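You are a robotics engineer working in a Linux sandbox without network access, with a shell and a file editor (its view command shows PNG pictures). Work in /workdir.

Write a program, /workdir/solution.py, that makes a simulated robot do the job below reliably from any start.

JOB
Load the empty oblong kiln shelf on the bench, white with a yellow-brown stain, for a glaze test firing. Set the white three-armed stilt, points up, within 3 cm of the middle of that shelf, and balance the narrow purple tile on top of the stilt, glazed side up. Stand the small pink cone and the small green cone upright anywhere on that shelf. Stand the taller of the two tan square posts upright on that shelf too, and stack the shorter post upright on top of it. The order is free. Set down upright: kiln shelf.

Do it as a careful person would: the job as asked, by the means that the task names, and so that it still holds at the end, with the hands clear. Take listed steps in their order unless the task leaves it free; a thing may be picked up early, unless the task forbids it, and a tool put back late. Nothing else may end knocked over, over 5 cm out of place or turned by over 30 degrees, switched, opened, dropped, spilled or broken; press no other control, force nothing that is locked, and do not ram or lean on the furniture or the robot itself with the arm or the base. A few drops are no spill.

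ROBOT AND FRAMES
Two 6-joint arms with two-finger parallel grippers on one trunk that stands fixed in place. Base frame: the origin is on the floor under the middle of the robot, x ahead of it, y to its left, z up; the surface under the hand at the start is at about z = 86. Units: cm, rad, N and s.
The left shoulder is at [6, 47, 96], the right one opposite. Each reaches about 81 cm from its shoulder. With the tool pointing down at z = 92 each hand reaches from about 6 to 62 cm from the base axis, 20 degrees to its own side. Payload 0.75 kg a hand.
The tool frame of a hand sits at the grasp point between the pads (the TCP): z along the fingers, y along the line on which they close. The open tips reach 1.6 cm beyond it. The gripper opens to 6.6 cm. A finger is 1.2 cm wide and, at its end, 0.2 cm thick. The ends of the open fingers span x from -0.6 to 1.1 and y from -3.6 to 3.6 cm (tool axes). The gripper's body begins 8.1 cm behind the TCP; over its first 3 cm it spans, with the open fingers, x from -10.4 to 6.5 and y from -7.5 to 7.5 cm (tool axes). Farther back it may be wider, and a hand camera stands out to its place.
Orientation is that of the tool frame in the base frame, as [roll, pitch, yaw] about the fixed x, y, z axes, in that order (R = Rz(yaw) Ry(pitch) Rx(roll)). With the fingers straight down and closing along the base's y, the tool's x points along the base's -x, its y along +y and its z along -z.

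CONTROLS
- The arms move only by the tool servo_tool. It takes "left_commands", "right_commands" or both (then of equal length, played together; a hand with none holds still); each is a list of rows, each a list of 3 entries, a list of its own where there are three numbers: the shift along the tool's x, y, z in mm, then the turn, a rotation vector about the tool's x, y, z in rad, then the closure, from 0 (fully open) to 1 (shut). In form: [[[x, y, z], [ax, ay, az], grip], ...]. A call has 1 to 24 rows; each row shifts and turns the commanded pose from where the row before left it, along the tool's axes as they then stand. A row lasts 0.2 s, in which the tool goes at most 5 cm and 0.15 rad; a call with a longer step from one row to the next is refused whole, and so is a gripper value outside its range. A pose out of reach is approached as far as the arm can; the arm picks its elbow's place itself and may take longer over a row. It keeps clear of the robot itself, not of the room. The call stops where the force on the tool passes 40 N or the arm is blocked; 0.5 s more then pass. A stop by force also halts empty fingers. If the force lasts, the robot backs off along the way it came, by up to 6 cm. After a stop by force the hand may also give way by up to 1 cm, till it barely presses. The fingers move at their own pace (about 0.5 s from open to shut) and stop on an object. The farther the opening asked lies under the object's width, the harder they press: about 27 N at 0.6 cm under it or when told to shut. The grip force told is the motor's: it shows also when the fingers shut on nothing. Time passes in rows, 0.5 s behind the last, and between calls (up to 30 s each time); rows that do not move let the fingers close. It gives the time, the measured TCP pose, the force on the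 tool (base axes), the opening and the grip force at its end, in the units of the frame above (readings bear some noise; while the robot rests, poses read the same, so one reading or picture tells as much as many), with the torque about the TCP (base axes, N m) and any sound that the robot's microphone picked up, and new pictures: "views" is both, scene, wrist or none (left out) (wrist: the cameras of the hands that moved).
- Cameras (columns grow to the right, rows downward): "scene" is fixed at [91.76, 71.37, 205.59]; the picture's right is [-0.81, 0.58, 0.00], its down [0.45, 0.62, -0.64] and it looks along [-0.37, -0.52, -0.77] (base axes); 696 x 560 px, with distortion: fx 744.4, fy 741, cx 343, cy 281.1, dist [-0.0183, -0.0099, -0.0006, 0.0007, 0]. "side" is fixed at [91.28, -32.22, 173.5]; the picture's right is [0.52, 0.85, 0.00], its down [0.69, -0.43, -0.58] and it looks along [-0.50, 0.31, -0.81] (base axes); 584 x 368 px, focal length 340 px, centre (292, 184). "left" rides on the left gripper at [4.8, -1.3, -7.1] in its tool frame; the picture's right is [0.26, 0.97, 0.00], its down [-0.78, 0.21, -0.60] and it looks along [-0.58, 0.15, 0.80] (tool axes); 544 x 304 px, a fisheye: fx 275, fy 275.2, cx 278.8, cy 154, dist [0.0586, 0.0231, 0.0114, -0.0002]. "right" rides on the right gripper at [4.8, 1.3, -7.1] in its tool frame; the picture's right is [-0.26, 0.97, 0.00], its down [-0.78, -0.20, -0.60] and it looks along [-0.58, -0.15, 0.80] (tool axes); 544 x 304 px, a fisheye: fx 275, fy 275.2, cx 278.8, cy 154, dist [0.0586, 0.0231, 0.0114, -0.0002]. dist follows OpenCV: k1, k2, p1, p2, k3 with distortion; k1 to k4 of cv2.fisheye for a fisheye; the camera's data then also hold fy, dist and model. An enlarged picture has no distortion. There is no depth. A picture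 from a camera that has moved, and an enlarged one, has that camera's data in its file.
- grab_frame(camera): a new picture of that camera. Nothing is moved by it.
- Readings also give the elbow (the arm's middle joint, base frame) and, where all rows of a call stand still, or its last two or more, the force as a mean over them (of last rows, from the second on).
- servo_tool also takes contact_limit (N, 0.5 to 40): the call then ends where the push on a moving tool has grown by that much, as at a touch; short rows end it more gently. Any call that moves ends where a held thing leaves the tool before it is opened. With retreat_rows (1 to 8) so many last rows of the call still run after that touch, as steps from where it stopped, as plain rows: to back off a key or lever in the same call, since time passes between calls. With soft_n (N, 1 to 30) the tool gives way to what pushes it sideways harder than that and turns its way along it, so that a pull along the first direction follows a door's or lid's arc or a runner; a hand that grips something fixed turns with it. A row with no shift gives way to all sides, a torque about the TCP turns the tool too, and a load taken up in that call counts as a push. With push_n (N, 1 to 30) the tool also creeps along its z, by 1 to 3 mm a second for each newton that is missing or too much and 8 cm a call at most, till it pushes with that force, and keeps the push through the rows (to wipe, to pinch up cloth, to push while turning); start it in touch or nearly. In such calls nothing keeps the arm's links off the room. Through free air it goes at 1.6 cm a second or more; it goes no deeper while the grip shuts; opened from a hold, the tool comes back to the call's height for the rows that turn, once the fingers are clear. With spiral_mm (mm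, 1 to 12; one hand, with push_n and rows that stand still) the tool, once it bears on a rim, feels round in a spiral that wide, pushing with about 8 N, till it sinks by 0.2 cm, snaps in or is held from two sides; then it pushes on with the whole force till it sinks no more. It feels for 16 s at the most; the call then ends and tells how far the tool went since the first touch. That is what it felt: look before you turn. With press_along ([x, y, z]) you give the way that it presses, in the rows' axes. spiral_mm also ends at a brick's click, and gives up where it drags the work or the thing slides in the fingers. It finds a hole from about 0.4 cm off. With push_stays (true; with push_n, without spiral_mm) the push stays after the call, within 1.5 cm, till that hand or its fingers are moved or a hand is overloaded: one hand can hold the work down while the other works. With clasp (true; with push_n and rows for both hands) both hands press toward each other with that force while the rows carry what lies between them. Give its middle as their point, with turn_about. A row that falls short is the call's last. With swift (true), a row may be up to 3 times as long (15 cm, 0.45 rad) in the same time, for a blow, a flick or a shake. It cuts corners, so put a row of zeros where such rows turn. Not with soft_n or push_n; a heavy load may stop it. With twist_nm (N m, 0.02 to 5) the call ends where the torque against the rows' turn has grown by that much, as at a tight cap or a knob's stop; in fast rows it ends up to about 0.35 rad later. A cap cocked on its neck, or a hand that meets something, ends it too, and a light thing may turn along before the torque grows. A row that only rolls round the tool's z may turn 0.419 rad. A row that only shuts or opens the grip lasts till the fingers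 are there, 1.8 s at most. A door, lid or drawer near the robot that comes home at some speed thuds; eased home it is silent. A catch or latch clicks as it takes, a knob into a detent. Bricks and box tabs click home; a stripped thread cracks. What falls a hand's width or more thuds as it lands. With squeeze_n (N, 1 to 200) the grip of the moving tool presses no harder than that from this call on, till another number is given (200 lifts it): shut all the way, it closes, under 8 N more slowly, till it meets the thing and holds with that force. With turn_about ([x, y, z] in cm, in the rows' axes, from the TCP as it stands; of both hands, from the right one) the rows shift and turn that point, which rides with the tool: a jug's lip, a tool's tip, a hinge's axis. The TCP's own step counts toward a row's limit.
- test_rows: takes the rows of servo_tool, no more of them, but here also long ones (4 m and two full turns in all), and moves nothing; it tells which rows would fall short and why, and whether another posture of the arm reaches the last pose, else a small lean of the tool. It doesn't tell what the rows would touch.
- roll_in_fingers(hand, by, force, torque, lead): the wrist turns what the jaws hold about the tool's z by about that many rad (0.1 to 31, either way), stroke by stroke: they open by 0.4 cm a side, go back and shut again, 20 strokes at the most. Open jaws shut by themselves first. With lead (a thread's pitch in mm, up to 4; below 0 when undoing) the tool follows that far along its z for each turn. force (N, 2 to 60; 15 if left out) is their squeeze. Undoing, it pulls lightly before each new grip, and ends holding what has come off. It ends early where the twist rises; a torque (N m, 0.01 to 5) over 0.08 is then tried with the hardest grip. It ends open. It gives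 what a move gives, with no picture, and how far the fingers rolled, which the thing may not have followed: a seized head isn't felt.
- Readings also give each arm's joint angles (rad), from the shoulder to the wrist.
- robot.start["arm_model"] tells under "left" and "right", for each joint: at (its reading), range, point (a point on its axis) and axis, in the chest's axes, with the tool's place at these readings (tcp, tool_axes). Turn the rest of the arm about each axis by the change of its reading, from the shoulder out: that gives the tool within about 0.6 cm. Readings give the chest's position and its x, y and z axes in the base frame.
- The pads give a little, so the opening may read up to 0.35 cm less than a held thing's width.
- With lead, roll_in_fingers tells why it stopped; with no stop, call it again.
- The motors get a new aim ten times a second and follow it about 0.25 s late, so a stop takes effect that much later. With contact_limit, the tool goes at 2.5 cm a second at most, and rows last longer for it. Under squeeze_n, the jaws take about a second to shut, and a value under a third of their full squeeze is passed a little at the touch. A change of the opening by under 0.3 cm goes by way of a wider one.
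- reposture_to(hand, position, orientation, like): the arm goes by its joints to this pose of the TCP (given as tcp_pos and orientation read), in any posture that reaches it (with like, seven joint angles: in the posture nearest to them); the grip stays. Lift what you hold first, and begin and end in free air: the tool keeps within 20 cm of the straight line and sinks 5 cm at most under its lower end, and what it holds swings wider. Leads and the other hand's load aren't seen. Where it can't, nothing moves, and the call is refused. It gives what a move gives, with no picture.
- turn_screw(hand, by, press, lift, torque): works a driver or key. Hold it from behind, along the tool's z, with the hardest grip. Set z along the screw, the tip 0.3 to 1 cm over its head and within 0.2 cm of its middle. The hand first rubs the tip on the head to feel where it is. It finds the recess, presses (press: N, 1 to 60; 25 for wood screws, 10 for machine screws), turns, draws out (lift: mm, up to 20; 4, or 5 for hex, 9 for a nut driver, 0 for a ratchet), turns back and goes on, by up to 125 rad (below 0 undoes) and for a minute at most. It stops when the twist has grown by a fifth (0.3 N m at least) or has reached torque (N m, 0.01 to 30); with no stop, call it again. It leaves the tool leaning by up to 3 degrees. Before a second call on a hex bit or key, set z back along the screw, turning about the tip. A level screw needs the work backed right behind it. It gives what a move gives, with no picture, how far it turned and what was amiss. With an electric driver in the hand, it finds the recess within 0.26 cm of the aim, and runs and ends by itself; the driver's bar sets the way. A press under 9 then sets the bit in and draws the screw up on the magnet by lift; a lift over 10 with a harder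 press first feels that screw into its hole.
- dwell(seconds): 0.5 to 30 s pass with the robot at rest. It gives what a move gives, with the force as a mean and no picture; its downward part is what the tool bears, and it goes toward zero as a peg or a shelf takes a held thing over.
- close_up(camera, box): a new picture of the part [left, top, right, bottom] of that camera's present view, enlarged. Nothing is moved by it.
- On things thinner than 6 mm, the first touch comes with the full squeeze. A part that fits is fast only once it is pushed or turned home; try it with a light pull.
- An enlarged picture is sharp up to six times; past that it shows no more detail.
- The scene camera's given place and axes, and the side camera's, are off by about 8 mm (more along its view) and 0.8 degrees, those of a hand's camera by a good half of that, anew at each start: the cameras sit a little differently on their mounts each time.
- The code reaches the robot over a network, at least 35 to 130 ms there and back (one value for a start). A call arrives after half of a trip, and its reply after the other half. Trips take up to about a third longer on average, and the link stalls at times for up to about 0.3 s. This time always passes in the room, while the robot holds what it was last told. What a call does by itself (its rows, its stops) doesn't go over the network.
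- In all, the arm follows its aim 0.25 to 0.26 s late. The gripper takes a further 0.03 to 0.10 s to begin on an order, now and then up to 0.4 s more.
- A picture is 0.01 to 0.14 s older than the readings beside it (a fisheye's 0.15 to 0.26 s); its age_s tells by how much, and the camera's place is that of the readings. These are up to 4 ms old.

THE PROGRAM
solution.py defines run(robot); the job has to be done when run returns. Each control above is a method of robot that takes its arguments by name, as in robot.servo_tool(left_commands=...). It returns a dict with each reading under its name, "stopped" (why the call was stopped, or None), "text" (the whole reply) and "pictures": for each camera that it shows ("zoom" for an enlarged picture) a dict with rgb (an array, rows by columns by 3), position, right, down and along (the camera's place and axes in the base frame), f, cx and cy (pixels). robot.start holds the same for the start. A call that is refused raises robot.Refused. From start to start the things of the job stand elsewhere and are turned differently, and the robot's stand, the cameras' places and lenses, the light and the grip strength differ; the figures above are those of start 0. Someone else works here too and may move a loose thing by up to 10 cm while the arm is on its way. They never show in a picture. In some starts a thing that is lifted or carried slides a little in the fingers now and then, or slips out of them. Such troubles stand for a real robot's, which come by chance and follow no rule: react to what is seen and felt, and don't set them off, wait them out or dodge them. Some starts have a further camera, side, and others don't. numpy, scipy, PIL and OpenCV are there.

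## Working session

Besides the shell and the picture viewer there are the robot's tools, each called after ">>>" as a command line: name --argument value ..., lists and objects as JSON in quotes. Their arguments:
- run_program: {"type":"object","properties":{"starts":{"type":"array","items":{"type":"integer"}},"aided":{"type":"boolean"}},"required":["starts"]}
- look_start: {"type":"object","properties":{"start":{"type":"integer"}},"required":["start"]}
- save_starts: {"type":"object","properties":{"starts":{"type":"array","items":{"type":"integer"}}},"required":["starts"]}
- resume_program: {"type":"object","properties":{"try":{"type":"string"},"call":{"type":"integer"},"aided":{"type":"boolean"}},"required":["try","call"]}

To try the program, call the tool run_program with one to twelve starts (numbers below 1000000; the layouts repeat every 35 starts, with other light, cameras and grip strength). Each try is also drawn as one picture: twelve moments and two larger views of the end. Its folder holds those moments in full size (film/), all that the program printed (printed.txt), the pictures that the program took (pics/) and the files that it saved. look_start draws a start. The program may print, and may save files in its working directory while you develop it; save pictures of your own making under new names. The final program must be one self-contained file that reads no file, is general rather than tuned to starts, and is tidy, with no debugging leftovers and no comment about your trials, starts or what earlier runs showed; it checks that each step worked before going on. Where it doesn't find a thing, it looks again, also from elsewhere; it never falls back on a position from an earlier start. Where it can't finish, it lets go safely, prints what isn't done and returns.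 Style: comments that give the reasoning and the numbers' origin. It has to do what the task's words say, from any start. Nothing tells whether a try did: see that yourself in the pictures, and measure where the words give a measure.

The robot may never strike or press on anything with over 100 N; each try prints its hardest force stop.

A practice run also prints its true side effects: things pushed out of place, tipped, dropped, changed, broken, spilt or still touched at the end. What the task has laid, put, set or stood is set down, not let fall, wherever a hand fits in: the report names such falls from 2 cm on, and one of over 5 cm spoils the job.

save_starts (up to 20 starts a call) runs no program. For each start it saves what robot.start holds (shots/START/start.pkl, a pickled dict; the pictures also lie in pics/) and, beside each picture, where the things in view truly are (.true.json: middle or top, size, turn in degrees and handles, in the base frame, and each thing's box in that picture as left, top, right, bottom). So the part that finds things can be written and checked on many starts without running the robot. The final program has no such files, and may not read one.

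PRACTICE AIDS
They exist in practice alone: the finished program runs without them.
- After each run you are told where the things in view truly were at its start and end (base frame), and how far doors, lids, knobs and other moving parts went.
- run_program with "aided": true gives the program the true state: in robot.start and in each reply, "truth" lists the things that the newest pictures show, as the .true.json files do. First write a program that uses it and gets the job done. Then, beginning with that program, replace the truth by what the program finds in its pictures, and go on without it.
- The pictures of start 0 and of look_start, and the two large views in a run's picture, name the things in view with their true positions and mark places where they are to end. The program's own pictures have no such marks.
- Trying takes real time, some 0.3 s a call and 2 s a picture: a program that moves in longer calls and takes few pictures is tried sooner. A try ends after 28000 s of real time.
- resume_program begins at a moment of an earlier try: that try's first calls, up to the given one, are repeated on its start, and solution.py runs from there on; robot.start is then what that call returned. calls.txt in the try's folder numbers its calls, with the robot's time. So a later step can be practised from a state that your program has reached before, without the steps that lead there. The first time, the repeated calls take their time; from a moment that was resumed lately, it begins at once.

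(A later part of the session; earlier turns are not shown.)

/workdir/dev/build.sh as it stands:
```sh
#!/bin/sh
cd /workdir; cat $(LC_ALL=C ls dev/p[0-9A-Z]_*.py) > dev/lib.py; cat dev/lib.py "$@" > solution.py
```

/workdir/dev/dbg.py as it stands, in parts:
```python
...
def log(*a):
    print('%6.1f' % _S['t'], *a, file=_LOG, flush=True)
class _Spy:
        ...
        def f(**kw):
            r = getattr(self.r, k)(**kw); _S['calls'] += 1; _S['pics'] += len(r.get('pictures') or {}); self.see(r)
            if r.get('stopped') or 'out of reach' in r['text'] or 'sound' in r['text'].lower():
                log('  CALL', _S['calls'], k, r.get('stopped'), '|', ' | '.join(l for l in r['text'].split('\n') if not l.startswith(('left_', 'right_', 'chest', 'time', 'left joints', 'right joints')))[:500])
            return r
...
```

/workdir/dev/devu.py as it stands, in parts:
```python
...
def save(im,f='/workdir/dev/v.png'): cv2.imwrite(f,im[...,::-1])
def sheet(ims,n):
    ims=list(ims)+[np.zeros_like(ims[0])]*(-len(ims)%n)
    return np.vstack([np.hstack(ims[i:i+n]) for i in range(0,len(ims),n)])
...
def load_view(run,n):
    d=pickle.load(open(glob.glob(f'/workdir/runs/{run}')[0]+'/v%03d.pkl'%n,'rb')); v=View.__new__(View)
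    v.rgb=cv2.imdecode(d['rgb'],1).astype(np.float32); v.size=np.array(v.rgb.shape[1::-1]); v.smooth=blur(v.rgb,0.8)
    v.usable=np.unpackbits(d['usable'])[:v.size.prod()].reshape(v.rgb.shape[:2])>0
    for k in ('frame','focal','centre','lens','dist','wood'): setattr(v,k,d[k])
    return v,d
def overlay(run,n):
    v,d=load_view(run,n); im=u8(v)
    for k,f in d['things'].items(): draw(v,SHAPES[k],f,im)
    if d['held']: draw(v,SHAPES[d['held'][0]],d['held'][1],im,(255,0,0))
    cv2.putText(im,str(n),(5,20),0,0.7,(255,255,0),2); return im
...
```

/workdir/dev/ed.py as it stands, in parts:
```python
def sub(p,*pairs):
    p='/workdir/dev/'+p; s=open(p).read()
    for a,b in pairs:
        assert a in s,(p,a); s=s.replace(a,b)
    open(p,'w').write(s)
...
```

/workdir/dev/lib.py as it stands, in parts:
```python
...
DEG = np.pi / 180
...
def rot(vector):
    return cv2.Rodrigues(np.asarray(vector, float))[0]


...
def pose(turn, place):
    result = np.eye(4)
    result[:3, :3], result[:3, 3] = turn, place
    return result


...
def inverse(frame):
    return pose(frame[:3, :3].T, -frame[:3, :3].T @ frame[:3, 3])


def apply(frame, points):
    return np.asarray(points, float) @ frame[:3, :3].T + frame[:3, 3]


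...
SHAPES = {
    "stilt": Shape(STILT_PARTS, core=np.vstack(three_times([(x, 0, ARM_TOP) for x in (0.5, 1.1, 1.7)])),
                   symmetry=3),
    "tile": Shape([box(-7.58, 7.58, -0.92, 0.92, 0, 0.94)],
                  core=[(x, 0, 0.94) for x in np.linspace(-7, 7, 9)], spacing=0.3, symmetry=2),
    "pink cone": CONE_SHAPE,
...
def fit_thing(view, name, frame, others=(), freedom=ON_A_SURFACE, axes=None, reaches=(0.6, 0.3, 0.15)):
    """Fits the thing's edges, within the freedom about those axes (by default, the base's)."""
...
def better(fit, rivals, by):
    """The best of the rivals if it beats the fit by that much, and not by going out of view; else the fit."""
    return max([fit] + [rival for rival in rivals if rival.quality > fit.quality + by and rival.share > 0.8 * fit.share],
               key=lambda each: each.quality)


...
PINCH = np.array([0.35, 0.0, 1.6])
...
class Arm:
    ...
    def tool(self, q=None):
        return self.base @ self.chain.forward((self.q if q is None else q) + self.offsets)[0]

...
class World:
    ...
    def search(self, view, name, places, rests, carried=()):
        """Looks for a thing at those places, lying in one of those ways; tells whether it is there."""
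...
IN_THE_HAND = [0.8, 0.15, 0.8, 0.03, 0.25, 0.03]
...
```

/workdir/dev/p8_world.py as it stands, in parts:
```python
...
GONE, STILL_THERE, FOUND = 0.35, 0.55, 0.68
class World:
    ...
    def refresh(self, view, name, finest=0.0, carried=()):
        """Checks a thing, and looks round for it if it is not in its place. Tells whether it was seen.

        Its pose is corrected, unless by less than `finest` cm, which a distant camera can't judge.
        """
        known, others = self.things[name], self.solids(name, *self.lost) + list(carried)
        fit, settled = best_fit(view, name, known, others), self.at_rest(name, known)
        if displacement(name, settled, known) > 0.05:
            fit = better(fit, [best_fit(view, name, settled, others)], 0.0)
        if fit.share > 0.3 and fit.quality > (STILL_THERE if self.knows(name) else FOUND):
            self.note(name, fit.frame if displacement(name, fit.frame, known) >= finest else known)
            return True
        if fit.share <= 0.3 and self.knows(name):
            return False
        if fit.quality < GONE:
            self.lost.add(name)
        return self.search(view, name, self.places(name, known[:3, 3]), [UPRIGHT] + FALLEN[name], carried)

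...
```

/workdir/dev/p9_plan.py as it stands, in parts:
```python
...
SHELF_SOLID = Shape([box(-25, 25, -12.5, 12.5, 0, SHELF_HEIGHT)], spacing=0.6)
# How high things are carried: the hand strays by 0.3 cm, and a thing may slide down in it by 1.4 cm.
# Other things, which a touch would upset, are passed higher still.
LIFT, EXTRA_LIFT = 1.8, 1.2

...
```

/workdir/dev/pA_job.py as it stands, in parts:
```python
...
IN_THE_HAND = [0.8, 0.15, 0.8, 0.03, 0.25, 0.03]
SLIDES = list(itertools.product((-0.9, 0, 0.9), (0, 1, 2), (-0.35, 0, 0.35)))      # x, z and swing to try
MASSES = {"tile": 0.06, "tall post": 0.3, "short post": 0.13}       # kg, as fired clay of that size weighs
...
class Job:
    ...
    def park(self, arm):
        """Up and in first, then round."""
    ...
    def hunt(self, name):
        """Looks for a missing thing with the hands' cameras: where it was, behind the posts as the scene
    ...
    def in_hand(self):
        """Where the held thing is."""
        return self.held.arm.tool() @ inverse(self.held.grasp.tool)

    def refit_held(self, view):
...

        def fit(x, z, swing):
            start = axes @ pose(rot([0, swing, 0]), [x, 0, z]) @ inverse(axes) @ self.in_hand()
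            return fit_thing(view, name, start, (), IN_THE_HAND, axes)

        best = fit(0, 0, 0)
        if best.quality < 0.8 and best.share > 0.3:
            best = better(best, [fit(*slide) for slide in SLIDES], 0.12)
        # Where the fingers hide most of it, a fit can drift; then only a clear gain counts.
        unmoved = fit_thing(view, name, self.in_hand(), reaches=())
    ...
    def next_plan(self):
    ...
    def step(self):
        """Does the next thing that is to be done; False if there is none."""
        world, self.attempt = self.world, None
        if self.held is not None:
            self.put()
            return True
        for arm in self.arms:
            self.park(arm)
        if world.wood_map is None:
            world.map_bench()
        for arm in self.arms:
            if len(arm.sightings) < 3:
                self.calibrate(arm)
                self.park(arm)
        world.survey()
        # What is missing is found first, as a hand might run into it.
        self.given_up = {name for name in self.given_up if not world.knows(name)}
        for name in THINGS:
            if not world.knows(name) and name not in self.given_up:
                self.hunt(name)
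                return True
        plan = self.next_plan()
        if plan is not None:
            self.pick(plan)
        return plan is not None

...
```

```bash
cd /workdir && cat dev/slides.py dev/ed.py dev/show.py dev/devu.py; grep -h "in hand" runs/014_start*/log.txt | awk '{q=substr($4,2); s=substr($5,2); u=substr($6,2); if (q-u>0.08 || q<0.85) print}' | cut -c1-150
```

```text
import re,glob,sys,numpy as np
for f in sorted(sum((glob.glob(f'/workdir/runs/{a}*/log.txt') for a in sys.argv[1:]),[])):
    name=None;k=0;last=None
    for l in open(f):
        if 'PLAN' in l: name=l.split('PLAN')[1][:7];k=0
        m=re.search(r'look \w+ (v\d+)',l)
        if m: v=m[1]
        if 'in hand' in l:
            k+=1
            a,b=[np.array(x.split(),float) for x in re.findall(r'\[(.*?)\]',l)[:2]]
            if np.linalg.norm(a)>0.35 or np.linalg.norm(b)>5 or float(re.search(r'q(\d\.\d+)',l)[1])<0.6 and float(re.search(r' s(\d\.\d+)',l)[1])>0.3: print(f.split('/')[-2],v,name,k,l[17:150].rstrip())
def sub(p,*pairs):
    p='/workdir/dev/'+p; s=open(p).read()
    for a,b in pairs:
        assert a in s,(p,a); s=s.replace(a,b)
    open(p,'w').write(s)
def between(p,a,b,new):
    p='/workdir/dev/'+p; s=open(p).read(); i=s.index(a); j=len(s) if b is None else s.index(b,i+1)
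    open(p,'w').write(s[:i]+new+s[j:])
from devu import *
ims=[overlay(sys.argv[1],int(n)) for n in sys.argv[2:]]
ims=[cv2.resize(i,(480,int(480*i.shape[0]/i.shape[1])),interpolation=cv2.INTER_AREA) if len(ims)>2 else i for i in ims]
h=max(i.shape[0] for i in ims); w=max(i.shape[1] for i in ims)
save(sheet([np.pad(i,((0,h-i.shape[0]),(0,w-i.shape[1]),(0,0))) for i in ims],min(3,len(ims))))
import sys; sys.path.insert(0,'/workdir/dev')
from lib import *
import pickle,time,json,glob
np.set_printoptions(precision=2,suppress=True,linewidth=170)
NAMES={'kiln stilt':'stilt','liner tile':'tile','firing cone':'pink cone','guard cone':'green cone','kiln post':'tall post','short kiln post':'short post'}
def truth_poses(things):
    o={}
    for t in things:
        if t['name']=='half kiln shelf' and 'top' in t: o['shelf']=flat_pose(*t['top'][:2],86,t['yaw']*DEG)
        if t['name'] in NAMES:
            F=flat_pose(*t['centre'][:2],t['foot_top_z'][0],t['yaw']*DEG)
            if t['name']=='kiln stilt': F=F@flat_pose(-0.59,0,0,0)
            o[NAMES[t['name']]]=F
    return o
def shot(s):
    d=pickle.load(open(f'/workdir/shots/{s}/start.pkl','rb')); tt=[]
    for f in glob.glob(f'/workdir/shots/{s}/pics/*.true.json'): tt+=json.load(open(f))['things']
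    return d,truth_poses(tt)
def draw(view,shape,frame,im,col=(0,255,0)):
    p=view.project(apply(frame,shape.points[shape.visible(apply(inverse(frame),view.frame[:3,3]))]))
    for q in p.clip(-1e4,1e4): cv2.circle(im,(int(q[0]*8),int(q[1]*8)),6,col,-1,cv2.LINE_AA,3)
def u8(v): return np.ascontiguousarray(v.rgb.clip(0,255).astype(np.uint8))
def save(im,f='/workdir/dev/v.png'): cv2.imwrite(f,im[...,::-1])
def sheet(ims,n):
    ims=list(ims)+[np.zeros_like(ims[0])]*(-len(ims)%n)
    return np.vstack([np.hstack(ims[i:i+n]) for i in range(0,len(ims),n)])
SETS=(5,7,11,19,20,21,29,31,32)
def load_set(s):
    D=pickle.load(open(f'/workdir/dev/set{s}.pkl','rb'))
    for v in [D['scene'],D['whole']]+D['wrist']: v.rgb=v.rgb.astype(np.float32); v.smooth=blur(v.rgb,0.8); v.wood=wood_tone(v) if v.shows(v.project(plane_grid(26,50,-60,60,86,0.7))).sum()>50 else None
    return D
def load_view(run,n):
    d=pickle.load(open(glob.glob(f'/workdir/runs/{run}')[0]+'/v%03d.pkl'%n,'rb')); v=View.__new__(View)
    v.rgb=cv2.imdecode(d['rgb'],1).astype(np.float32); v.size=np.array(v.rgb.shape[1::-1]); v.smooth=blur(v.rgb,0.8)
    v.usable=np.unpackbits(d['usable'])[:v.size.prod()].reshape(v.rgb.shape[:2])>0
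    for k in ('frame','focal','centre','lens','dist','wood'): setattr(v,k,d[k])
    return v,d
def overlay(run,n):
    v,d=load_view(run,n); im=u8(v)
    for k,f in d['things'].items(): draw(v,SHAPES[k],f,im)
    if d['held']: draw(v,SHAPES[d['held'][0]],d['held'][1],im,(255,0,0))
    cv2.putText(im,str(n),(5,20),0,0.7,(255,255,0),2); return im
def load_pic(path):
    d=json.load(open(path+'.json')); d['rgb']=cv2.imread(path+'.png')[...,::-1].copy(); return d
 117.1    in hand q0.92 s0.16 u0.61 [ 0. -0.  0.] [0. 0. 0.] gap 1.06 (67.92 -25.28 90.01 y-60)
 164.1    in hand q0.97 s0.42 u0.88 [ 0.02 -0.04  0.04] [ 1.37 -0.17 -1.09] gap 1.8 (37.25 -36.89 87.68 y125 t1.7)
 447.9    in hand q1.00 s0.67 u0.76 [0.07 0.08 0.03] [-0.16 -0.12 -0.38] gap 3.78 (43.62 9.92 87.69 y3)
 464.3    in hand q1.00 s0.67 u0.80 [ 0.02  0.04 -0.17] [-0.53 -0.27 -0.53] gap 3.78 (72.61 -34.17 101.39 y-84)
 121.6    in hand q0.78 s0.44 u0.24 [0.06 0.01 0.  ] [0.03 1.51 0.22] gap 1.06 (31.49 -0.71 88.06 y86 t1.6)
 126.4    in hand q0.77 s0.43 u0.65 [0. 0. 0.] [0. 0. 0.] gap 1.06 (31.57 -0.78 88.31 y86 t1.4)
 190.7    in hand q1.00 s0.35 u0.70 [ 0.07 -0.11 -0.03] [-0.4  -0.37 -0.19] gap 1.81 (36.58 -11.17 87.90 y78)
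 261.0    in hand q0.98 s0.70 u0.83 [ 0.06  0.07 -0.16] [-0.3   3.8   0.19] gap 2.49 (27.78 -7.31 87.86 y176 t4.0)
 453.9    in hand q0.96 s0.69 u0.86 [-0.08 -0.01 -0.02] [-0.16 -0.39  0.07] gap 3.73 (36.79 34.41 87.82 y55)
 111.3    in hand q0.98 s0.12 u0.44 [-0.11 -0.04 -0.26] [-0.62  0.58 -0.26] gap 1.04 (25.85 6.10 87.86 y74 t0.9)
 175.5    in hand q0.98 s0.36 u0.74 [-0.13 -0.   -0.13] [ 0.27 -0.05  0.68] gap 1.83 (32.50 -8.38 87.55 y2 t0.9)
 313.6    in hand q1.00 s0.73 u0.76 [0.03 0.09 0.01] [ 0.21 -1.44 -0.08] gap 2.45 (22.47 -27.73 87.83 y85 t1.4)
 322.8    in hand q0.99 s0.67 u0.88 [ 0.06  0.02 -0.09] [-0.6   4.08  0.33] gap 2.45 (52.80 -10.97 90.07 y30 t4.0)
 377.1    in hand q1.00 s0.76 u0.64 [-0.04 -0.06 -0.11] [ 0.61 -0.34 -0.24] gap 4.15 (22.66 23.01 87.64 y-4 t0.8)
 446.2    in hand q0.99 s0.69 u0.89 [-0.03  0.   -0.08] [-0.31 -0.93  0.16] gap 3.68 (32.04 40.34 87.61 y-3 t1.1)
 115.6    in hand q1.00 s0.15 u0.76 [ 0.  0. -0.] [0. 0. 0.] gap 1.09 (28.25 -4.02 87.65 y93)
 125.3    in hand q0.93 s0.15 u0.79 [ 0.  0. -0.] [0. 0. 0.] gap 1.09 (58.86 -7.27 89.93 y90)
 174.1    in hand q0.97 s0.42 u0.30 [ 0.06  0.16 -0.01] [-0.32 -0.24  0.23] gap 1.78 (37.87 -12.80 87.76 y86)
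 244.2    in hand q1.00 s0.68 u0.54 [ 0.06 -0.09 -0.15] [-0.73 -1.89 -0.18] gap 2.49 (29.67 -19.28 87.67 y28 t1.9)
 302.0    in hand q1.00 s0.67 u0.91 [-0.07 -0.01 -0.13] [-0.17 -2.11  0.1 ] gap 2.49 (34.27 -35.41 87.78 y14 t1.9)
 360.0    in hand q0.99 s0.76 u0.61 [ 0.03 -0.09 -0.12] [-0.21 -0.38 -0.46] gap 4.16 (35.81 9.09 87.59 y15)
 417.1    in hand q1.00 s0.70 u0.88 [ 0.05  0.02 -0.15] [ 0.18  0.84 -0.23] gap 3.7 (34.00 27.00 87.75 y34 t0.9)
 108.0    in hand q0.99 s0.12 u0.84 [ 0.  0. -0.] [0. 0. 0.] gap 1.06 (27.25 -5.60 87.73 y69)
 163.3    in hand q0.98 s0.41 u0.88 [-0.   -0.04 -0.05] [ 1.67 -0.01 -1.05] gap 1.83 (30.36 -20.54 87.70 y158 t2.0)
 287.4    in hand q0.91 s0.74 u0.68 [ 0.17 -0.06 -0.37] [ 1.11 -1.71  1.55] gap 3.29 (44.16 -45.78 87.79 y-155 t1.8)
 349.6    in hand q1.00 s0.74 u0.84 [-0.15  0.02  0.06] [-2.29 -0.51 -1.84] gap 4.2 (40.62 14.13 87.79 y17)
 359.9    in hand q0.88 s0.61 u0.12 [1.02 0.27 0.26] [-3.26  0.13  1.98] gap 4.28 (55.72 0.13 89.27 y-44 t3.4)
 116.7    in hand q0.97 s0.13 u0.73 [ 0. -0.  0.] [0. 0. 0.] gap 1.08 (26.14 4.54 87.77 y49)
 126.3    in hand q0.94 s0.13 u0.71 [ 0. -0.  0.] [0. 0. 0.] gap 1.07 (52.80 10.74 90.14 y0)
 172.8    in hand q0.97 s0.56 u0.65 [ 0.15 -0.14  0.01] [-0.54 -0.02 -0.26] gap 1.8 (30.98 -5.82 87.68 y90)
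 372.3    in hand q0.97 s0.74 u0.82 [ 0.05 -0.05 -0.02] [-0.42  0.28 -0.68] gap 4.17 (29.45 21.59 87.67 y59)
 437.8    in hand q0.98 s0.83 u0.81 [-0.01  0.1   0.09] [-0.13 -0.46 -0.27] gap 3.72 (24.24 33.04 87.75 y1)
 452.9    in hand q0.96 s0.83 u0.69 [-0.01  0.02  0.41] [-0.28  0.54 -0.16] gap 3.72 (37.37 22.15 100.82 y-25 t0.8)
 120.7    in hand q0.87 s0.15 u0.74 [ 0. -0. -0.] [0. 0. 0.] gap 1.1 (64.08 18.15 89.82 y15)
 167.5    in hand q0.96 s0.41 u0.36 [-0.05 -0.02  0.28] [ 0.32  2.71 -0.34] gap 1.8 (32.43 0.79 87.19 y159 t2.7)
 294.1    in hand q0.98 s0.72 u0.78 [ 0.16 -0.03 -0.22] [-0.11 -1.18 -0.21] gap 3.27 (38.81 -18.33 87.69 y23 t1.3)
 359.7    in hand q1.00 s0.74 u0.73 [-0.04 -0.07 -0.11] [-1.5   0.23 -0.36] gap 4.17 (30.68 29.26 87.79 y-7 t0.8)
 432.2    in hand q0.98 s0.66 u0.75 [ 0.1  -0.09 -0.07] [0.23 0.04 0.16] gap 3.73 (29.72 36.91 87.77 y49)
 450.0    in hand q0.99 s0.73 u0.51 [0.22 0.02 0.34] [-0.49  1.87 -0.34] gap 3.73 (60.66 32.70 101.10 y154 t2.2)
 119.5    in hand q1.00 s0.15 u0.17 [ 0.39  0.04 -0.15] [ 0.4   0.39 -0.48] gap 1.1 (31.31 7.36 87.74 y12 t0.8)
 137.0    in hand q0.95 s0.14 u0.51 [ 0.11  0.02 -0.11] [-0.76  5.13  0.16] gap 1.1 (51.70 7.45 90.07 y150 t5.3)
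 217.8    in hand q0.96 s0.42 u0.80 [ 0.19 -0.04  0.02] [ 0.03 -0.21 -0.08] gap 1.79 (29.52 -12.64 87.71 y71)
 231.3    in hand q0.88 s0.42 u0.43 [-0.05 -0.06 -0.11] [ 0.64 -0.06  1.19] gap 1.79 (52.50 7.37 92.74 y119)
 238.5    in hand q0.97 s0.42 u0.82 [0.06 0.05 0.12] [-0.71  2.38 -0.92] gap 1.79 (52.74 7.32 90.80 y121 t2.1)
 287.4    in hand q0.99 s0.68 u0.90 [-0.02 -0.01 -0.13] [-0.4  -1.64 -0.23] gap 2.48 (24.99 -24.23 87.92 y67 t1.7)
 356.8    in hand q0.99 s0.58 u0.88 [ 0.02  0.02 -0.14] [-0.37  2.27  0.78] gap 2.49 (58.29 -12.11 90.15 y30 t2.8)
 409.9    in hand q0.98 s0.75 u0.64 [ 0.06  0.09 -0.07] [ 0.04 -0.22  0.09] gap 4.15 (27.89 19.03 87.73 y57)
 476.4    in hand q0.98 s0.82 u0.76 [ 0.04 -0.08  0.01] [-0.35 -0.64 -0.16] gap 3.72 (28.27 41.69 87.60 y77)
 246.9    in hand q0.99 s0.60 u0.85 [-0.03  0.06 -0.16] [ 0.59 -1.88 -0.29] gap 2.47 (27.14 -14.62 87.79 y47 t1.5)
 299.5    in hand q0.97 s0.57 u0.68 [ 0.15 -0.02 -0.21] [-0.23  0.35  0.91] gap 2.46 (34.26 -25.55 87.60 y-47)
 357.6    in hand q0.96 s0.73 u0.51 [-0.17 -0.04 -0.1 ] [-0.13 -0.37 -0.2 ] gap 4.16 (30.61 33.38 87.73 y63)
 115.7    in hand q0.99 s0.13 u0.60 [-0.16  0.02  0.14] [ 1.62 -1.69 -0.4 ] gap 1.13 (26.83 4.55 87.78 y67 t2.1)
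 126.6    in hand q0.73 s0.10 u0.73 [-0. -0. -0.] [0. 0. 0.] gap 1.12 (59.07 4.86 89.86 y0)
 175.0    in hand q0.97 s0.40 u0.73 [-0.16 -0.06  0.15] [ 0.67 -0.33 -0.51] gap 1.8 (30.69 -3.75 87.57 y161)
 255.0    in hand q0.99 s0.67 u0.81 [0.14 0.01 0.04] [-0.07  3.89  1.38] gap 2.5 (57.41 -16.16 89.75 y29 t3.9)
 371.2    in hand q0.94 s0.84 u0.84 [-0.06  0.06 -0.  ] [-0.17 -0.44 -0.44] gap 4.18 (30.80 13.46 87.61 y72)
 449.5    in hand q0.99 s0.78 u0.49 [0.21 0.01 0.84] [0.28 2.06 0.08] gap 3.74 (45.29 17.29 100.35 y61 t2.5)
 115.6    in hand q1.00 s0.08 u0.35 [-0.34  0.03  0.14] [-0.53 -2.   -1.03] gap 1.07 (27.88 10.55 87.65 y10 t2.1)
 135.3    in hand q0.84 s0.12 u0.78 [ 0. -0. -0.] [0. 0. 0.] gap 1.06 (59.59 12.11 89.93 y165)
 183.7    in hand q0.97 s0.41 u0.77 [-0.23 -0.07  0.06] [-0.13 -0.23  0.31] gap 1.79 (35.87 3.84 87.74 y88)
 305.8    in hand q0.97 s0.71 u0.86 [ 0.13  0.05 -0.3 ] [-1.    5.74 -0.04] gap 2.49 (37.16 -20.42 87.93 y175 t5.6)
 363.8    in hand q0.95 s0.75 u0.79 [-0.09  0.01 -0.04] [-0.14 -0.32 -0.37] gap 4.17 (25.52 21.86 87.69 y62)
 430.1    in hand q0.99 s0.71 u0.57 [-0.07 -0.03 -0.09] [-0.33 -1.4  -0.17] gap 3.74 (41.65 47.23 87.80 y58 t1.4)
 169.4    in hand q0.95 s0.40 u0.64 [-0.05  0.08  0.1 ] [-0.44 -0.29  0.18] gap 1.78 (43.00 -23.27 87.58 y93 t0.8)
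 240.7    in hand q0.99 s0.66 u0.49 [0.05 0.1  0.22] [ 1.03 -5.44  0.13] gap 2.45 (32.77 -47.62 87.47 y102 t5.8)
 252.6    in hand q0.97 s0.69 u0.79 [0.14 0.01 0.31] [-3.   13.53  0.71] gap 2.45 (62.53 -34.96 89.70 y16 t14.3)
 369.6    in hand q0.88 s0.76 u0.48 [ 0.29 -0.03 -0.08] [0.13 0.92 0.96] gap 4.2 (36.16 6.43 87.54 y21 t1.3)
 381.2    in hand q0.84 s0.57 u0.19 [0.97 0.04 0.39] [-0.26 24.83 -1.8 ] gap 4.2 (57.32 6.80 89.78 y-44 t24.8)
 453.1    in hand q0.99 s0.65 u0.82 [ 0.11 -0.02 -0.21] [-1.09 -1.56 -0.26] gap 3.73 (41.33 15.17 87.55 y47 t1.8)
```

```bash
cd /workdir && grep -n -E "PLAN|in hand|TRUTH|look|replan|move|follow|gap" runs/014_start1148/log.txt | awk '$2>330 && $2<385' | cut -c1-190; echo; grep -n -E "PLAN|in hand|TRUTH|look|replan" runs/014_start1000/log.txt | awk '$2>85 && $2<140' | cut -c1-170
```

```text
168: 335.9   look left v038 c171 was off [ 0.06  0.07 -0.16] [ 0.09 -0.13  0.16] deg sd 0.02 
170: 335.9   move left [37.93 13.3  98.65] first None miss [0.11 0.01 0.36] 0.6 deg calls 0 lead [0. 0. 0. 0. 0. 0.]
171: 340.4   move left [39.9  13.89 93.81] first [0.06 0.03 0.15] miss [0.06 0.03 0.15] 0.2 deg calls 1 lead [0. 0. 0. 0. 0. 0.]
172: 341.2   look left v039 c174 was off [ 0.03  0.03 -0.01] [-0.01 -0.    0.06] deg sd 0.02 
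174: 344.8   move left [40.53 13.99 92.15] first [0.06 0.03 0.13] miss [0.06 0.03 0.13] 0.3 deg calls 1 lead [0. 0. 0. 0. 0. 0.]
175: 346.7   gap 0 -> 4.2 c176
176: 348.8       TRUTH tall post [40.4 13.2 92.8] y-163.0 t1 foot 87.7
177: 348.8   move left [40.47 13.96 93.82] first [-0.   -0.09  0.19] miss [-0.   -0.09  0.19] 0.2 deg calls 1 lead [0. 0. 0. 0. 0. 0.]
178: 349.6   look left v040 c179 was off [-0.02 -0.03  0.02] [ 0.06 -0.04 -0.04] deg sd 0.02 
179: 349.6    in hand q1.00 s0.74 u0.84 [-0.15  0.02  0.06] [-2.29 -0.51 -1.84] gap 4.2 (40.62 14.13 87.79 y17)
180: 349.6  replan tall post 3.5 1s left False -> (55.83 -0.59 88.20 y-45) lean 45 at [-0.21 -0.02  5.95] c179
181: 355.3       TRUTH tall post [47.7  5.9 91.2] y157.0 t4 foot 86.0
182: 359.1       TRUTH tall post [55.2 -0.9 93.4] y127.0 t3 foot 88.2
183: 359.1   follow left 11.0 miss [ 0.17  0.05 -0.1 ] q [ 0.73  0.72  0.96  0.16  0.7  -0.07]
184: 359.9   look left v041 c183 was off [-0.06 -0.02  0.04] [-0.1   0.12 -0.11] deg sd 0.02 
185: 359.9    in hand q0.88 s0.61 u0.12 [1.02 0.27 0.26] [-3.26  0.13  1.98] gap 4.28 (55.72 0.13 89.27 y-44 t3.4)
186: 364.4       TRUTH tall post [55.5 -1.5 94.3] y127.0 t0 foot 89.2
187: 364.4   move left [55.86 -0.99 96.88] first [-0.    0.06 -0.12] miss [-0.    0.06 -0.12] 0.2 deg calls 1 lead [0. 0. 0. 0. 0. 0.]
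188: 366.4       TRUTH tall post [55.5 -1.6 93.3] y127.0 t0 foot 88.2
189: 370.2   move left [55.86 -0.99 95.58] first [-0.07  0.13 -0.4 ] miss [-0.03  0.06 -0.39] 0.6 deg calls 4 lead [-2.  9. -1. -0. 15.  8.]
190: 373.9   move left [55.86 -0.99 95.02] first None miss [-0.11  0.09 -0.92] 1.1 deg calls 3 lead [-2. 15.  9. -2. 15.  9.]
191: 375.4   gap 6.6 -> 6.57 c192
192: 378.8   move left [ 54.1    1.42 100.85] first [ 0.25 -0.05  0.71] miss [ 0.25 -0.05  0.71] 1.0 deg calls 1 lead [-1.  8.  5. -1.  8.  5.]
193: 379.6   look left v042 c195 was off [-0.04 -0.07  0.02] [-0.01 -0.07  0.04] deg sd 0.02 

30:  89.4   look right v009 c47 was off [ 0.04 -0.05 -0.06] [-0.18 -0.05 -0.02] deg sd 0.01 
34:  93.8   look right v010 c50 was off [ 0.02  0.03 -0.  ] [0.04 0.04 0.05] deg sd 0.01 
38: 103.8       TRUTH stilt [ 37.1 -18.9  89. ] y152.0 t0 foot 87.8
40: 104.6   look right v011 c58 was off [-0.04  0.01  0.01] [-0.09 -0.03 -0.05] deg sd 0.01 
41: 104.6    in hand q0.94 s0.16 u0.96 [ 0. -0.  0.] [0. 0. 0.] gap 1.06 (37.62 -21.30 87.86 y31)
42: 104.6  replan stilt 1.9 1s right False -> (67.87 -25.41 88.20 y-60) lean 35 at [-1.02 -1.77  0.38] c58
43: 111.3       TRUTH stilt [ 52.3 -20.4  90.1] y107.0 t18 foot 87.6
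44: 116.3       TRUTH stilt [ 68.1 -22.4  90.1] y62.0 t19 foot 87.6
46: 117.1   look right v012 c62 was off [ 0.03 -0.06  0.03] [ 0.18  0.07 -0.13] deg sd 0.04 
47: 117.1    in hand q0.92 s0.16 u0.61 [ 0. -0.  0.] [0. 0. 0.] gap 1.06 (67.92 -25.28 90.01 y-60)
49: 120.2       TRUTH stilt [ 68.3 -22.3  89.9] y61.0 t16 foot 87.6
50: 121.4       TRUTH stilt [ 68.1 -22.3  89.6] y61.0 t6 foot 87.9
52: 124.8       TRUTH stilt [ 68.1 -22.5  89.4] y60.0 t1 foot 88.2
56: 132.4   look right v013 c73 was off [-0.04  0.   -0.  ] [0.02 0.06 0.04] deg sd 0.02 
```

```bash
cd /workdir && cat > dev/an34.py <<'EOF'
from devu import *
import re
def refit(view,name,frame,tool,mode):
    axes=tool@pose(np.eye(3),PINCH)
    def fit(shift,swing):
        start=axes@pose(rot([0,swing,0]),shift)@inverse(axes)@frame
        return fit_thing(view,name,start,(),IN_THE_HAND,axes)
    best=fit([0,0,0],0); first=best
    down=-axes[2,:3]*[1,0,1]
    if best.quality<0.95:
        best=better(best,[fit(d*down,s) for d,s in itertools.product((0,0.6,1.2,1.8,2.4) if 'post' in name else (0,0.4),(-0.5,-0.25,0,0.25,0.5))],0.04)
    un=fit_thing(view,name,frame,reaches=())
    return first,best,un
for run in sorted(glob.glob('/workdir/runs/014_*')):
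    run=run.split('/')[-1]; truth={}
    for l in open(f'/workdir/runs/{run}/log.txt'):
        m=re.search(r'TRUTH (.*?) \[(.*?)\] y(\S+) t(\S+)',l)
        if m: truth[m[1]]=(np.array(m[2].split(),float),m[4])
        m=re.search(r'look \w+ v(\d+)',l)
        if m: n=int(m[1])
        if 'in hand' in l:
            v,d=load_view(run,n); name,frame,tool=d['held']; t=time.time()
            first,best,un=refit(v,name,frame,tool,0)
            def e(f): return '%.2f t%.0f'%(apply(f,SHAPES[name].middle)[2]-truth[name][0][2],np.arccos(min(f[2,2],1))/DEG)
            if best is not first or first.quality<0.9: print(run[9:],n,name,'true t',truth[name][1],'| un q%.2f'%un.quality,e(un.frame),'| first q%.2f s%.2f'%first[1:],e(first.frame),'| best q%.2f s%.2f'%best[1:],e(best.frame),'%.1fs'%(time.time()-t))
EOF
cd dev && OMP_NUM_THREADS=1 timeout 500 python an34.py
```

```text
1037 10 stilt true t 0 | un q0.24 -0.02 t0 | first q0.62 s0.68 0.01 t2 | best q0.72 s0.64 -0.06 t11 0.3s
1037 11 stilt true t 0 | un q0.65 0.06 t1 | first q0.63 s0.66 0.06 t2 | best q0.63 s0.66 0.06 t2 0.4s
1111 12 stilt true t 1 | un q0.79 -0.12 t0 | first q0.93 s0.15 -0.01 t1 | best q0.98 s0.13 -0.83 t11 0.3s
1148 12 stilt true t 0 | un q0.82 -0.05 t0 | first q0.85 s0.13 0.25 t2 | best q0.85 s0.13 0.25 t2 0.3s
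1148 41 tall post true t 3 | un q0.12 1.84 t0 | first q0.61 s0.71 1.75 t4 | best q1.00 s0.65 0.14 t3 0.6s
1222 12 stilt true t 1 | un q0.74 -0.03 t0 | first q0.87 s0.15 0.46 t9 | best q0.95 s0.12 -0.60 t9 0.3s
1222 47 short post true t 2 | un q0.51 0.51 t0 | first q0.77 s0.73 0.34 t9 | best q0.97 s0.70 0.09 t0 0.6s
1222 49 short post true t 1 | un q0.95 0.06 t0 | first q0.92 s0.72 0.12 t3 | best q0.96 s0.71 0.05 t1 0.6s
1259 20 tile true t 3 | un q0.43 0.09 t0 | first q0.88 s0.42 0.21 t0 | best q0.88 s0.42 0.21 t0 0.2s
1259 21 tile true t 3 | un q0.82 0.20 t0 | first q0.79 s0.41 0.49 t2 | best q0.97 s0.42 -0.12 t2 0.2s
1296 12 stilt true t 1 | un q0.87 -0.03 t0 | first q0.90 s0.14 -0.14 t2 | best q0.95 s0.14 -0.06 t1 0.3s
1333 11 stilt true t 2 | un q0.73 0.01 t0 | first q0.73 s0.10 0.01 t0 | best q0.86 s0.09 -0.07 t6 0.2s
1333 44 short post true t 2 | un q0.49 0.83 t0 | first q0.63 s0.72 0.74 t9 | best q1.00 s0.78 -0.05 t3 0.7s
1370 11 stilt true t 2 | un q0.78 -0.02 t1 | first q0.84 s0.12 -0.11 t5 | best q0.84 s0.12 -0.11 t5 0.3s
1407 12 stilt true t 0 | un q0.87 -0.10 t0 | first q0.86 s0.09 -0.01 t1 | best q0.86 s0.09 -0.01 t1 0.4s
1407 38 tall post true t 1 | un q0.48 1.53 t0 | first q0.77 s0.72 1.41 t1 | best q0.99 s0.72 0.09 t1 0.7s
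1407 39 tall post true t 24 | un q0.19 1.16 t1 | first q0.84 s0.57 0.48 t25 | best q1.00 s0.54 0.04 t24 0.7s
```

```bash
cd /workdir/dev && OMP_NUM_THREADS=1 python - <<'EOF'
from devu import *
ims=[overlay('014_start1037',10),overlay('014_start1000',12),overlay('014_start1111',12)]
save(sheet(ims,3))
EOF
```

```text
(no output)
```

View /workdir/dev/v.png

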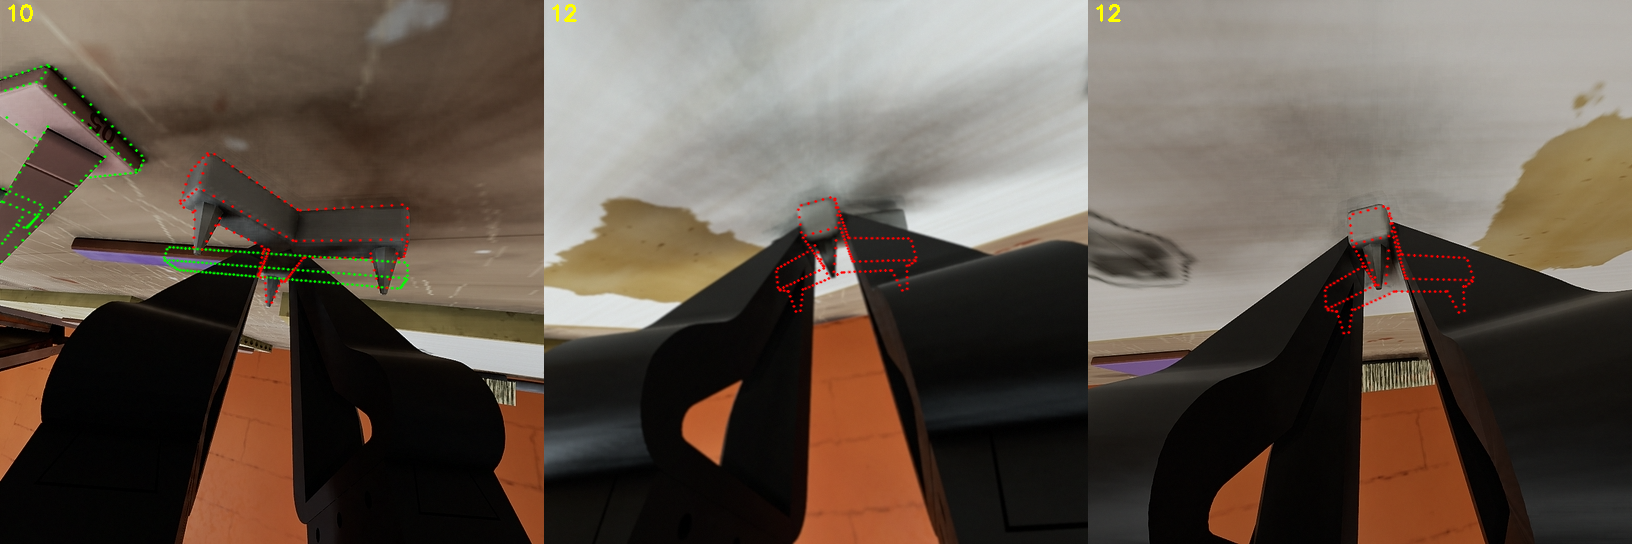

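```bash
cd /workdir/dev && python - <<'EOF'
from ed import *
sub('pA_job.py',
('SLIDES = list(itertools.product((-0.9, 0, 0.9), (0, 1, 2), (-0.35, 0, 0.35)))      # x, z and swing to try',
 'SLIDES = list(itertools.product((0, 0.5, 1.1, 1.8, 2.5), (-0.5, -0.25, 0, 0.25, 0.5)))      # cm down, rad of swing'),
('''        def fit(x, z, swing):
            start = axes @ pose(rot([0, swing, 0]), [x, 0, z]) @ inverse(axes) @ self.in_hand()
            return fit_thing(view, name, start, (), IN_THE_HAND, axes)

        best = fit(0, 0, 0)
        if best.quality < 0.8 and best.share > 0.3:
            best = better(best, [fit(*slide) for slide in SLIDES], 0.12)
''','''        def fit(depth, swing):
            change = pose(rot([0, swing, 0]), -depth * axes[2, :3] * [1, 0, 1])
            return fit_thing(view, name, axes @ change @ inverse(axes) @ self.in_hand(), (), IN_THE_HAND, axes)

        # A post that has slid along itself still fits with its long edges, so only a near-perfect fit ends the search.
        best = fit(0, 0)
        if best.quality < 0.95 and best.share > 0.3:
            held_for = SHAPES[name].height - apply(grasp.tool, PINCH)[2]
            best = better(best, [fit(*slide) for slide in SLIDES if slide[0] < held_for], max(0.04, 0.8 - best.quality))
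'''),
('''                self.hunt(name)
                return True
        plan = self.next_plan()
''','''                self.hunt(name)
        for arm in self.arms:
            self.park(arm)
        plan = self.next_plan()
'''))
sub('p9_plan.py',('''# How high things are carried: the hand strays by 0.3 cm, and a thing may slide down in it by 1.4 cm.
# Other things, which a touch would upset, are passed higher still.
LIFT, EXTRA_LIFT = 1.8, 1.2''','''# How high things are carried: the hand strays by 0.3 cm, and a post may slide down in it by 2 cm.
# Other things, which a touch would upset, are passed higher still.
LIFT, EXTRA_LIFT = 2.3, 0.8'''))
sub('p8_world.py',('''        if fit.quality < GONE:
            self.lost.add(name)''','''        # The sliver that shows of a half hidden thing is no proof that it has gone.
        if fit.quality < GONE and fit.share > 0.45:
            self.lost.add(name)'''))
EOF
grep -n "held_for" pA_job.py; cat an22.py; grep -h -i "fault" /workdir/runs/*/printed.txt | head -3; ls /workdir/runs/014_start1000 | grep -v "^v"
```

```text
167:            held_for = SHAPES[name].height - apply(grasp.tool, PINCH)[2]
168:            best = better(best, [fit(*slide) for slide in SLIDES if slide[0] < held_for], max(0.04, 0.8 - best.quality))
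from devu import *
cv2.setNumThreads(1)
class R: pass
def setup(s):
    d,T=shot(s); r=R(); r.start=d; w=World(r); w.shelf=T.pop('shelf'); w.things=dict(T)
    w.clutter=Clutter.__new__(Clutter); w.clutter.aside=pickle.load(open('/workdir/dev/clutter.pkl','rb'))[s]
    arms=[Arm(r,h) for h in ('left','right')]
    for a in arms: a.q=parked(a)
    return w,arms
def lean(p,f): 
    t=f@p.grasp.tool; return int(round(np.arcsin(-t[2,0])/DEG))
if __name__=='__main__':
  mode=sys.argv[1]
  for s in map(int,sys.argv[2:]):
    w,arms=setup(s); out=[]; t=time.time(); n=0; tot=0; rng=np.random.default_rng(s+ord(mode[-1]))
    for name in THINGS:
        if len(mode)>1: w.things[name]=w.things[name]@flat_pose(0,0,0,rng.uniform(-1,1)*(0.15 if name=='tile' else 3))
    while not all(map(w.done,THINGS)) and n<14:
        n+=1
        for name in THINGS:
            if w.done(name) or name in SUPPORT and not w.done(SUPPORT[name]): continue
            if mode[0]=='F' and FALLEN[name] and name not in w.__dict__.setdefault('fell',[]):
                w.fell.append(name)
                for k in range(50):
                    f=w.things[name]; f=flat_pose(*(f[:2,3]+[2,0]+rng.normal(0,3,2)),86,rng.uniform(0,7))@FALLEN[name][rng.integers(len(FALLEN[name]))]
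                    if gap_between(SHAPES[name],f[None],w.solids(name)+grounds(w)[1:])[0]>1: w.things[name]=f; break
            p=plan_thing(w,arms,name,w.things[name],functools.partial(plan_move,w,arms,name))
            if np.isfinite(p.cost): break
            out.append(name[:4]+':X')
        else: out.append('STUCK'); break
        f=w.things[name]; p.arm.gap=opening(p.grasp.width,ROOM_TO_PICK)
        if free_path(w,p.arm,p.arm.posture(withdrawn(name,f,f@p.grasp.tool))) is None: out.append('NOWAY')
        q,c=carry_path(w,p.arm,name,p.grasp,shifted(f,LIFT*UP),p.goal); h=(p.arm.tool(q)@inverse(p.grasp.tool))[:,2,3].max()-max(SHELF_Z,p.goal[2,3])
        w.things[name]=w.at_rest(name,p.goal); assert 0.5<p.goal[2,2]<0.95 or displacement(name,p.goal,w.things[name])<0.02,(name,p.goal,w.things[name]); fin=w.done(name); tot+=p.cost
        p.arm.q=p.arm.posture(withdrawn(name,p.goal,p.goal@p.grasp.tool)); pk=parked(p.arm)
        if free_path(w,p.arm,np.r_[p.arm.q[0],pk[1:]]) is None: out.append('NOWAYOUT')
        p.arm.q=pk
        out.append(f"{name[:2]}{'' if fin else '>'} {p.arm.name[0]} {p.cost:.0f} L{lean(p,p.goal)}"+(f'/{lean(p,f)}' if f[2,2]<0.5 else '')+(f" e{q[-1,2]:.2f}" if q[-1,2]<0.85 else '')+(f" h{h:.0f}" if h>2.6 else ''))
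    print(s,'|'.join(out),'T%.0f %ds'%(tot,time.time()-t),flush=True)
calls.txt
film
film.png
joints.pkl
log.txt
pics
printed.txt
solution.py
```

```bash
cd /workdir/dev && python - <<'EOF'
from ed import *
sub('pA_job.py',
('''            held_for = SHAPES[name].height - apply(grasp.tool, PINCH)[2]
            best = better(best, [fit(*slide) for slide in SLIDES if slide[0] < held_for], max(0.04, 0.8 - best.quality))
''','''            rivals = [fit(depth, swing) for depth, swing in SLIDES if depth < 1 or "post" in name]
            best = better(best, rivals, max(0.04, 0.8 - best.quality))
'''))
EOF
sh build.sh dev/dbg.py; (OMP_NUM_THREADS=1 timeout 560 python an22.py B2 $(seq 0 17) > o1.txt 2>&1 &) ; OMP_NUM_THREADS=1 timeout 560 python an22.py B2 $(seq 18 34) > o2.txt 2>&1; sleep 5; cat o1.txt o2.txt | cut -c1-170
```

```text
0 st l 4 L35 h6|ti l 5 L28 h4|pi r 4 L35 h4|gr r 6 L41 h4|ta l 1 L0|sh l 2 L10 h4 T22 49s
1 st l 1 L20 h4|ti l 4 L10 h4|pi r 1 L20|gr r 4 L41 h4|ta l 0 L10|sh l 2 L0 h4 T13 17s
2 st r 3 L35|ti r 6 L-25 h4|pi r 1 L10|gr r 4 L41 h4|ta r 5 L41|sh r 6 L41 h4 T25 7s
3 st l 5 L41 h4|ti l 5 L28 h4|pi r 2 L20 h4|gr r 5 L20 h5|ta l 1 L10|sh l 2 L10 h4 T19 21s
4 st l 3 L28 h5|ti l 4 L20 h4|pi r 1 L20|gr r 4 L35 h4|ta l 1 L0|sh l 2 L10 h4 T14 32s
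5 st l 3 L35|ti l 5 L28 h4|pi r 2 L20 h4|gr r 3 L41 h4|ta l 2 L20|sh l 3 L28 h4 T18 16s
6 st l 6 L46|ti l 7 L41 h4|pi r 3 L35 h3|gr r 6 L46 h4|ta l 3 L35|sh l 5 L41 h4 T30 21s
7 st r 3 L35 h4|ti r 5 L28 h4|pi r 2 L20|gr r 3 L35 h4|ta l 5 L41 h5|sh l 5 L50 h4 T22 16s
8 st l 2 L28 h5|ti l 4 L20 h4|pi r 2 L28 h4|gr r 6 L41 h4|ta l 1 L10|sh l 2 L10 h4 T17 20s
9 st r 7 L50 h4|ti r 7 L41 h4|pi r 1 L10|gr r 3 L35 h4|ta r 5 L35 h5|sh r 6 L46 h4 T30 10s
10 st l 3 L35 h4|ti l 5 L28 h4|pi l 2 L10 h4|gr r 2 L28|ta l 4 L35 h5|sh l 5 L35 h4 T22 37s
11 st r 5 L46|ti r 7 L46 h4|pi r 3 L35|gr r 6 L46 h4|ta l 5 L46|sh l 6 L50 h4 T31 15s
12 st r 3 L20 h4|ti r 5 L20 h5|pi r 1 L0|gr r 3 L20 h4|ta l 1 L28|sh l 4 L35 h4 T17 29s
13 st l 1 L20|ti l 4 L20 h4|pi l 1 L10|gr r 5 L41 e0.82 h4|ta l 3 L28 h6|sh l 4 L35 h4 T19 35s
18 st l 2 L28 h4|ti l 4 L20 h4|pi l 1 L35|gr r 3 L41 h4|ta l 1 L10|sh l 3 L20 h4 T14 21s
19 st l 1 L10|ti l 4 L10 h4|pi l 2 L10 h4|gr r 4 L41 h4|ta l 4 L20 h6|sh l 3 L20 h4 T16 26s
20 st r 3 L35 h4|ti r 5 L28 h4|pi r 2 L28 h3|gr r 3 L28 h3|ta r 6 L41|sh r 6 L50 h4 T25 9s
21 st l 2 L28 h4|ti l 4 L20 h4|pi l 2 L28 h4|gr r 6 L46 e0.82 h4|ta l 2 L20|sh l 3 L28 h4 T19 18s
22 st l 4 L28|ti l 5 L35 h4|pi r 2 L28|gr r 5 L46 h4|ta l 2 L10|sh l 2 L20 h4 T20 14s
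23 st r 3 L35 h4|ti r 5 L28 h4|pi r 1 L10|gr r 3 L35 h4|ta l 2 L35|sh l 4 L41 h4 T19 16s
24 st l 2 L35|ti l 8 L46 h4|pi l 1 L10|gr r 3 L28 h4|ta l 3 L20|sh l 3 L20 h4 T20 21s
25 st r 2 L28 h4|ti r 4 L20 h4|pi r 1 L0|gr r 2 L20 h4|ta l 5 L50 e0.82|sh l 7 L56 e0.78 h4 T21 9s
26 st r 3 L35 h4|ti r 4 L28 h4|pi r 1 L10|gr r 4 L41 h4|ta l 1 L20|sh l 2 L20 h4 T15 14s
27 st r 3 L28 h3|ti r 5 L28 h4|pi r 1 L10|gr r 1 L10|ta l 4 L41|sh l 5 L50 h4 T19 15s
28 st r 2 L28|ti r 4 L20 h4|pi r 1 L10|gr r 2 L20|ta r 3 L41|sh r 6 L50 h4 T19 6s
29 st l 7 L50 e0.81|ti l 9 L46 e0.79 h4|pi r 3 L35 h3|gr r 7 L41 h3|ta l 1 L28|sh l 4 L28 h4 T31 23s
30 st l 2 L20 h4|ti l 4 L20 h4|pi r 2 L20|gr r 6 L28 h4|ta l 0 L0|sh l 2 L0 h4 T15 29s
31 st l 4 L35 h4|ti l 5 L35 h5|pi r 2 L35|gr r 4 L41|ta l 2 L28|sh l 4 L35 h4 T21 23s
32 st l 3 L35|ti l 5 L28 h4|pi l 2 L28 h4|gr r 4 L41 h4|ta l 2 L20|sh l 4 L28 h4 T19 27s
33 st l 5 L28 e0.83 h6|ti r 7 L41 h5|pi r 1 L20|gr r 4 L41 h4|ta l 1 L10|sh l 3 L20 h4 T20 30s
34 st l 2 L20|ti l 4 L20 h4|pi r 1 L10 h5|gr r 2 L28|ta l 1 L10|sh l 2 L0 h4 T12 20s
```

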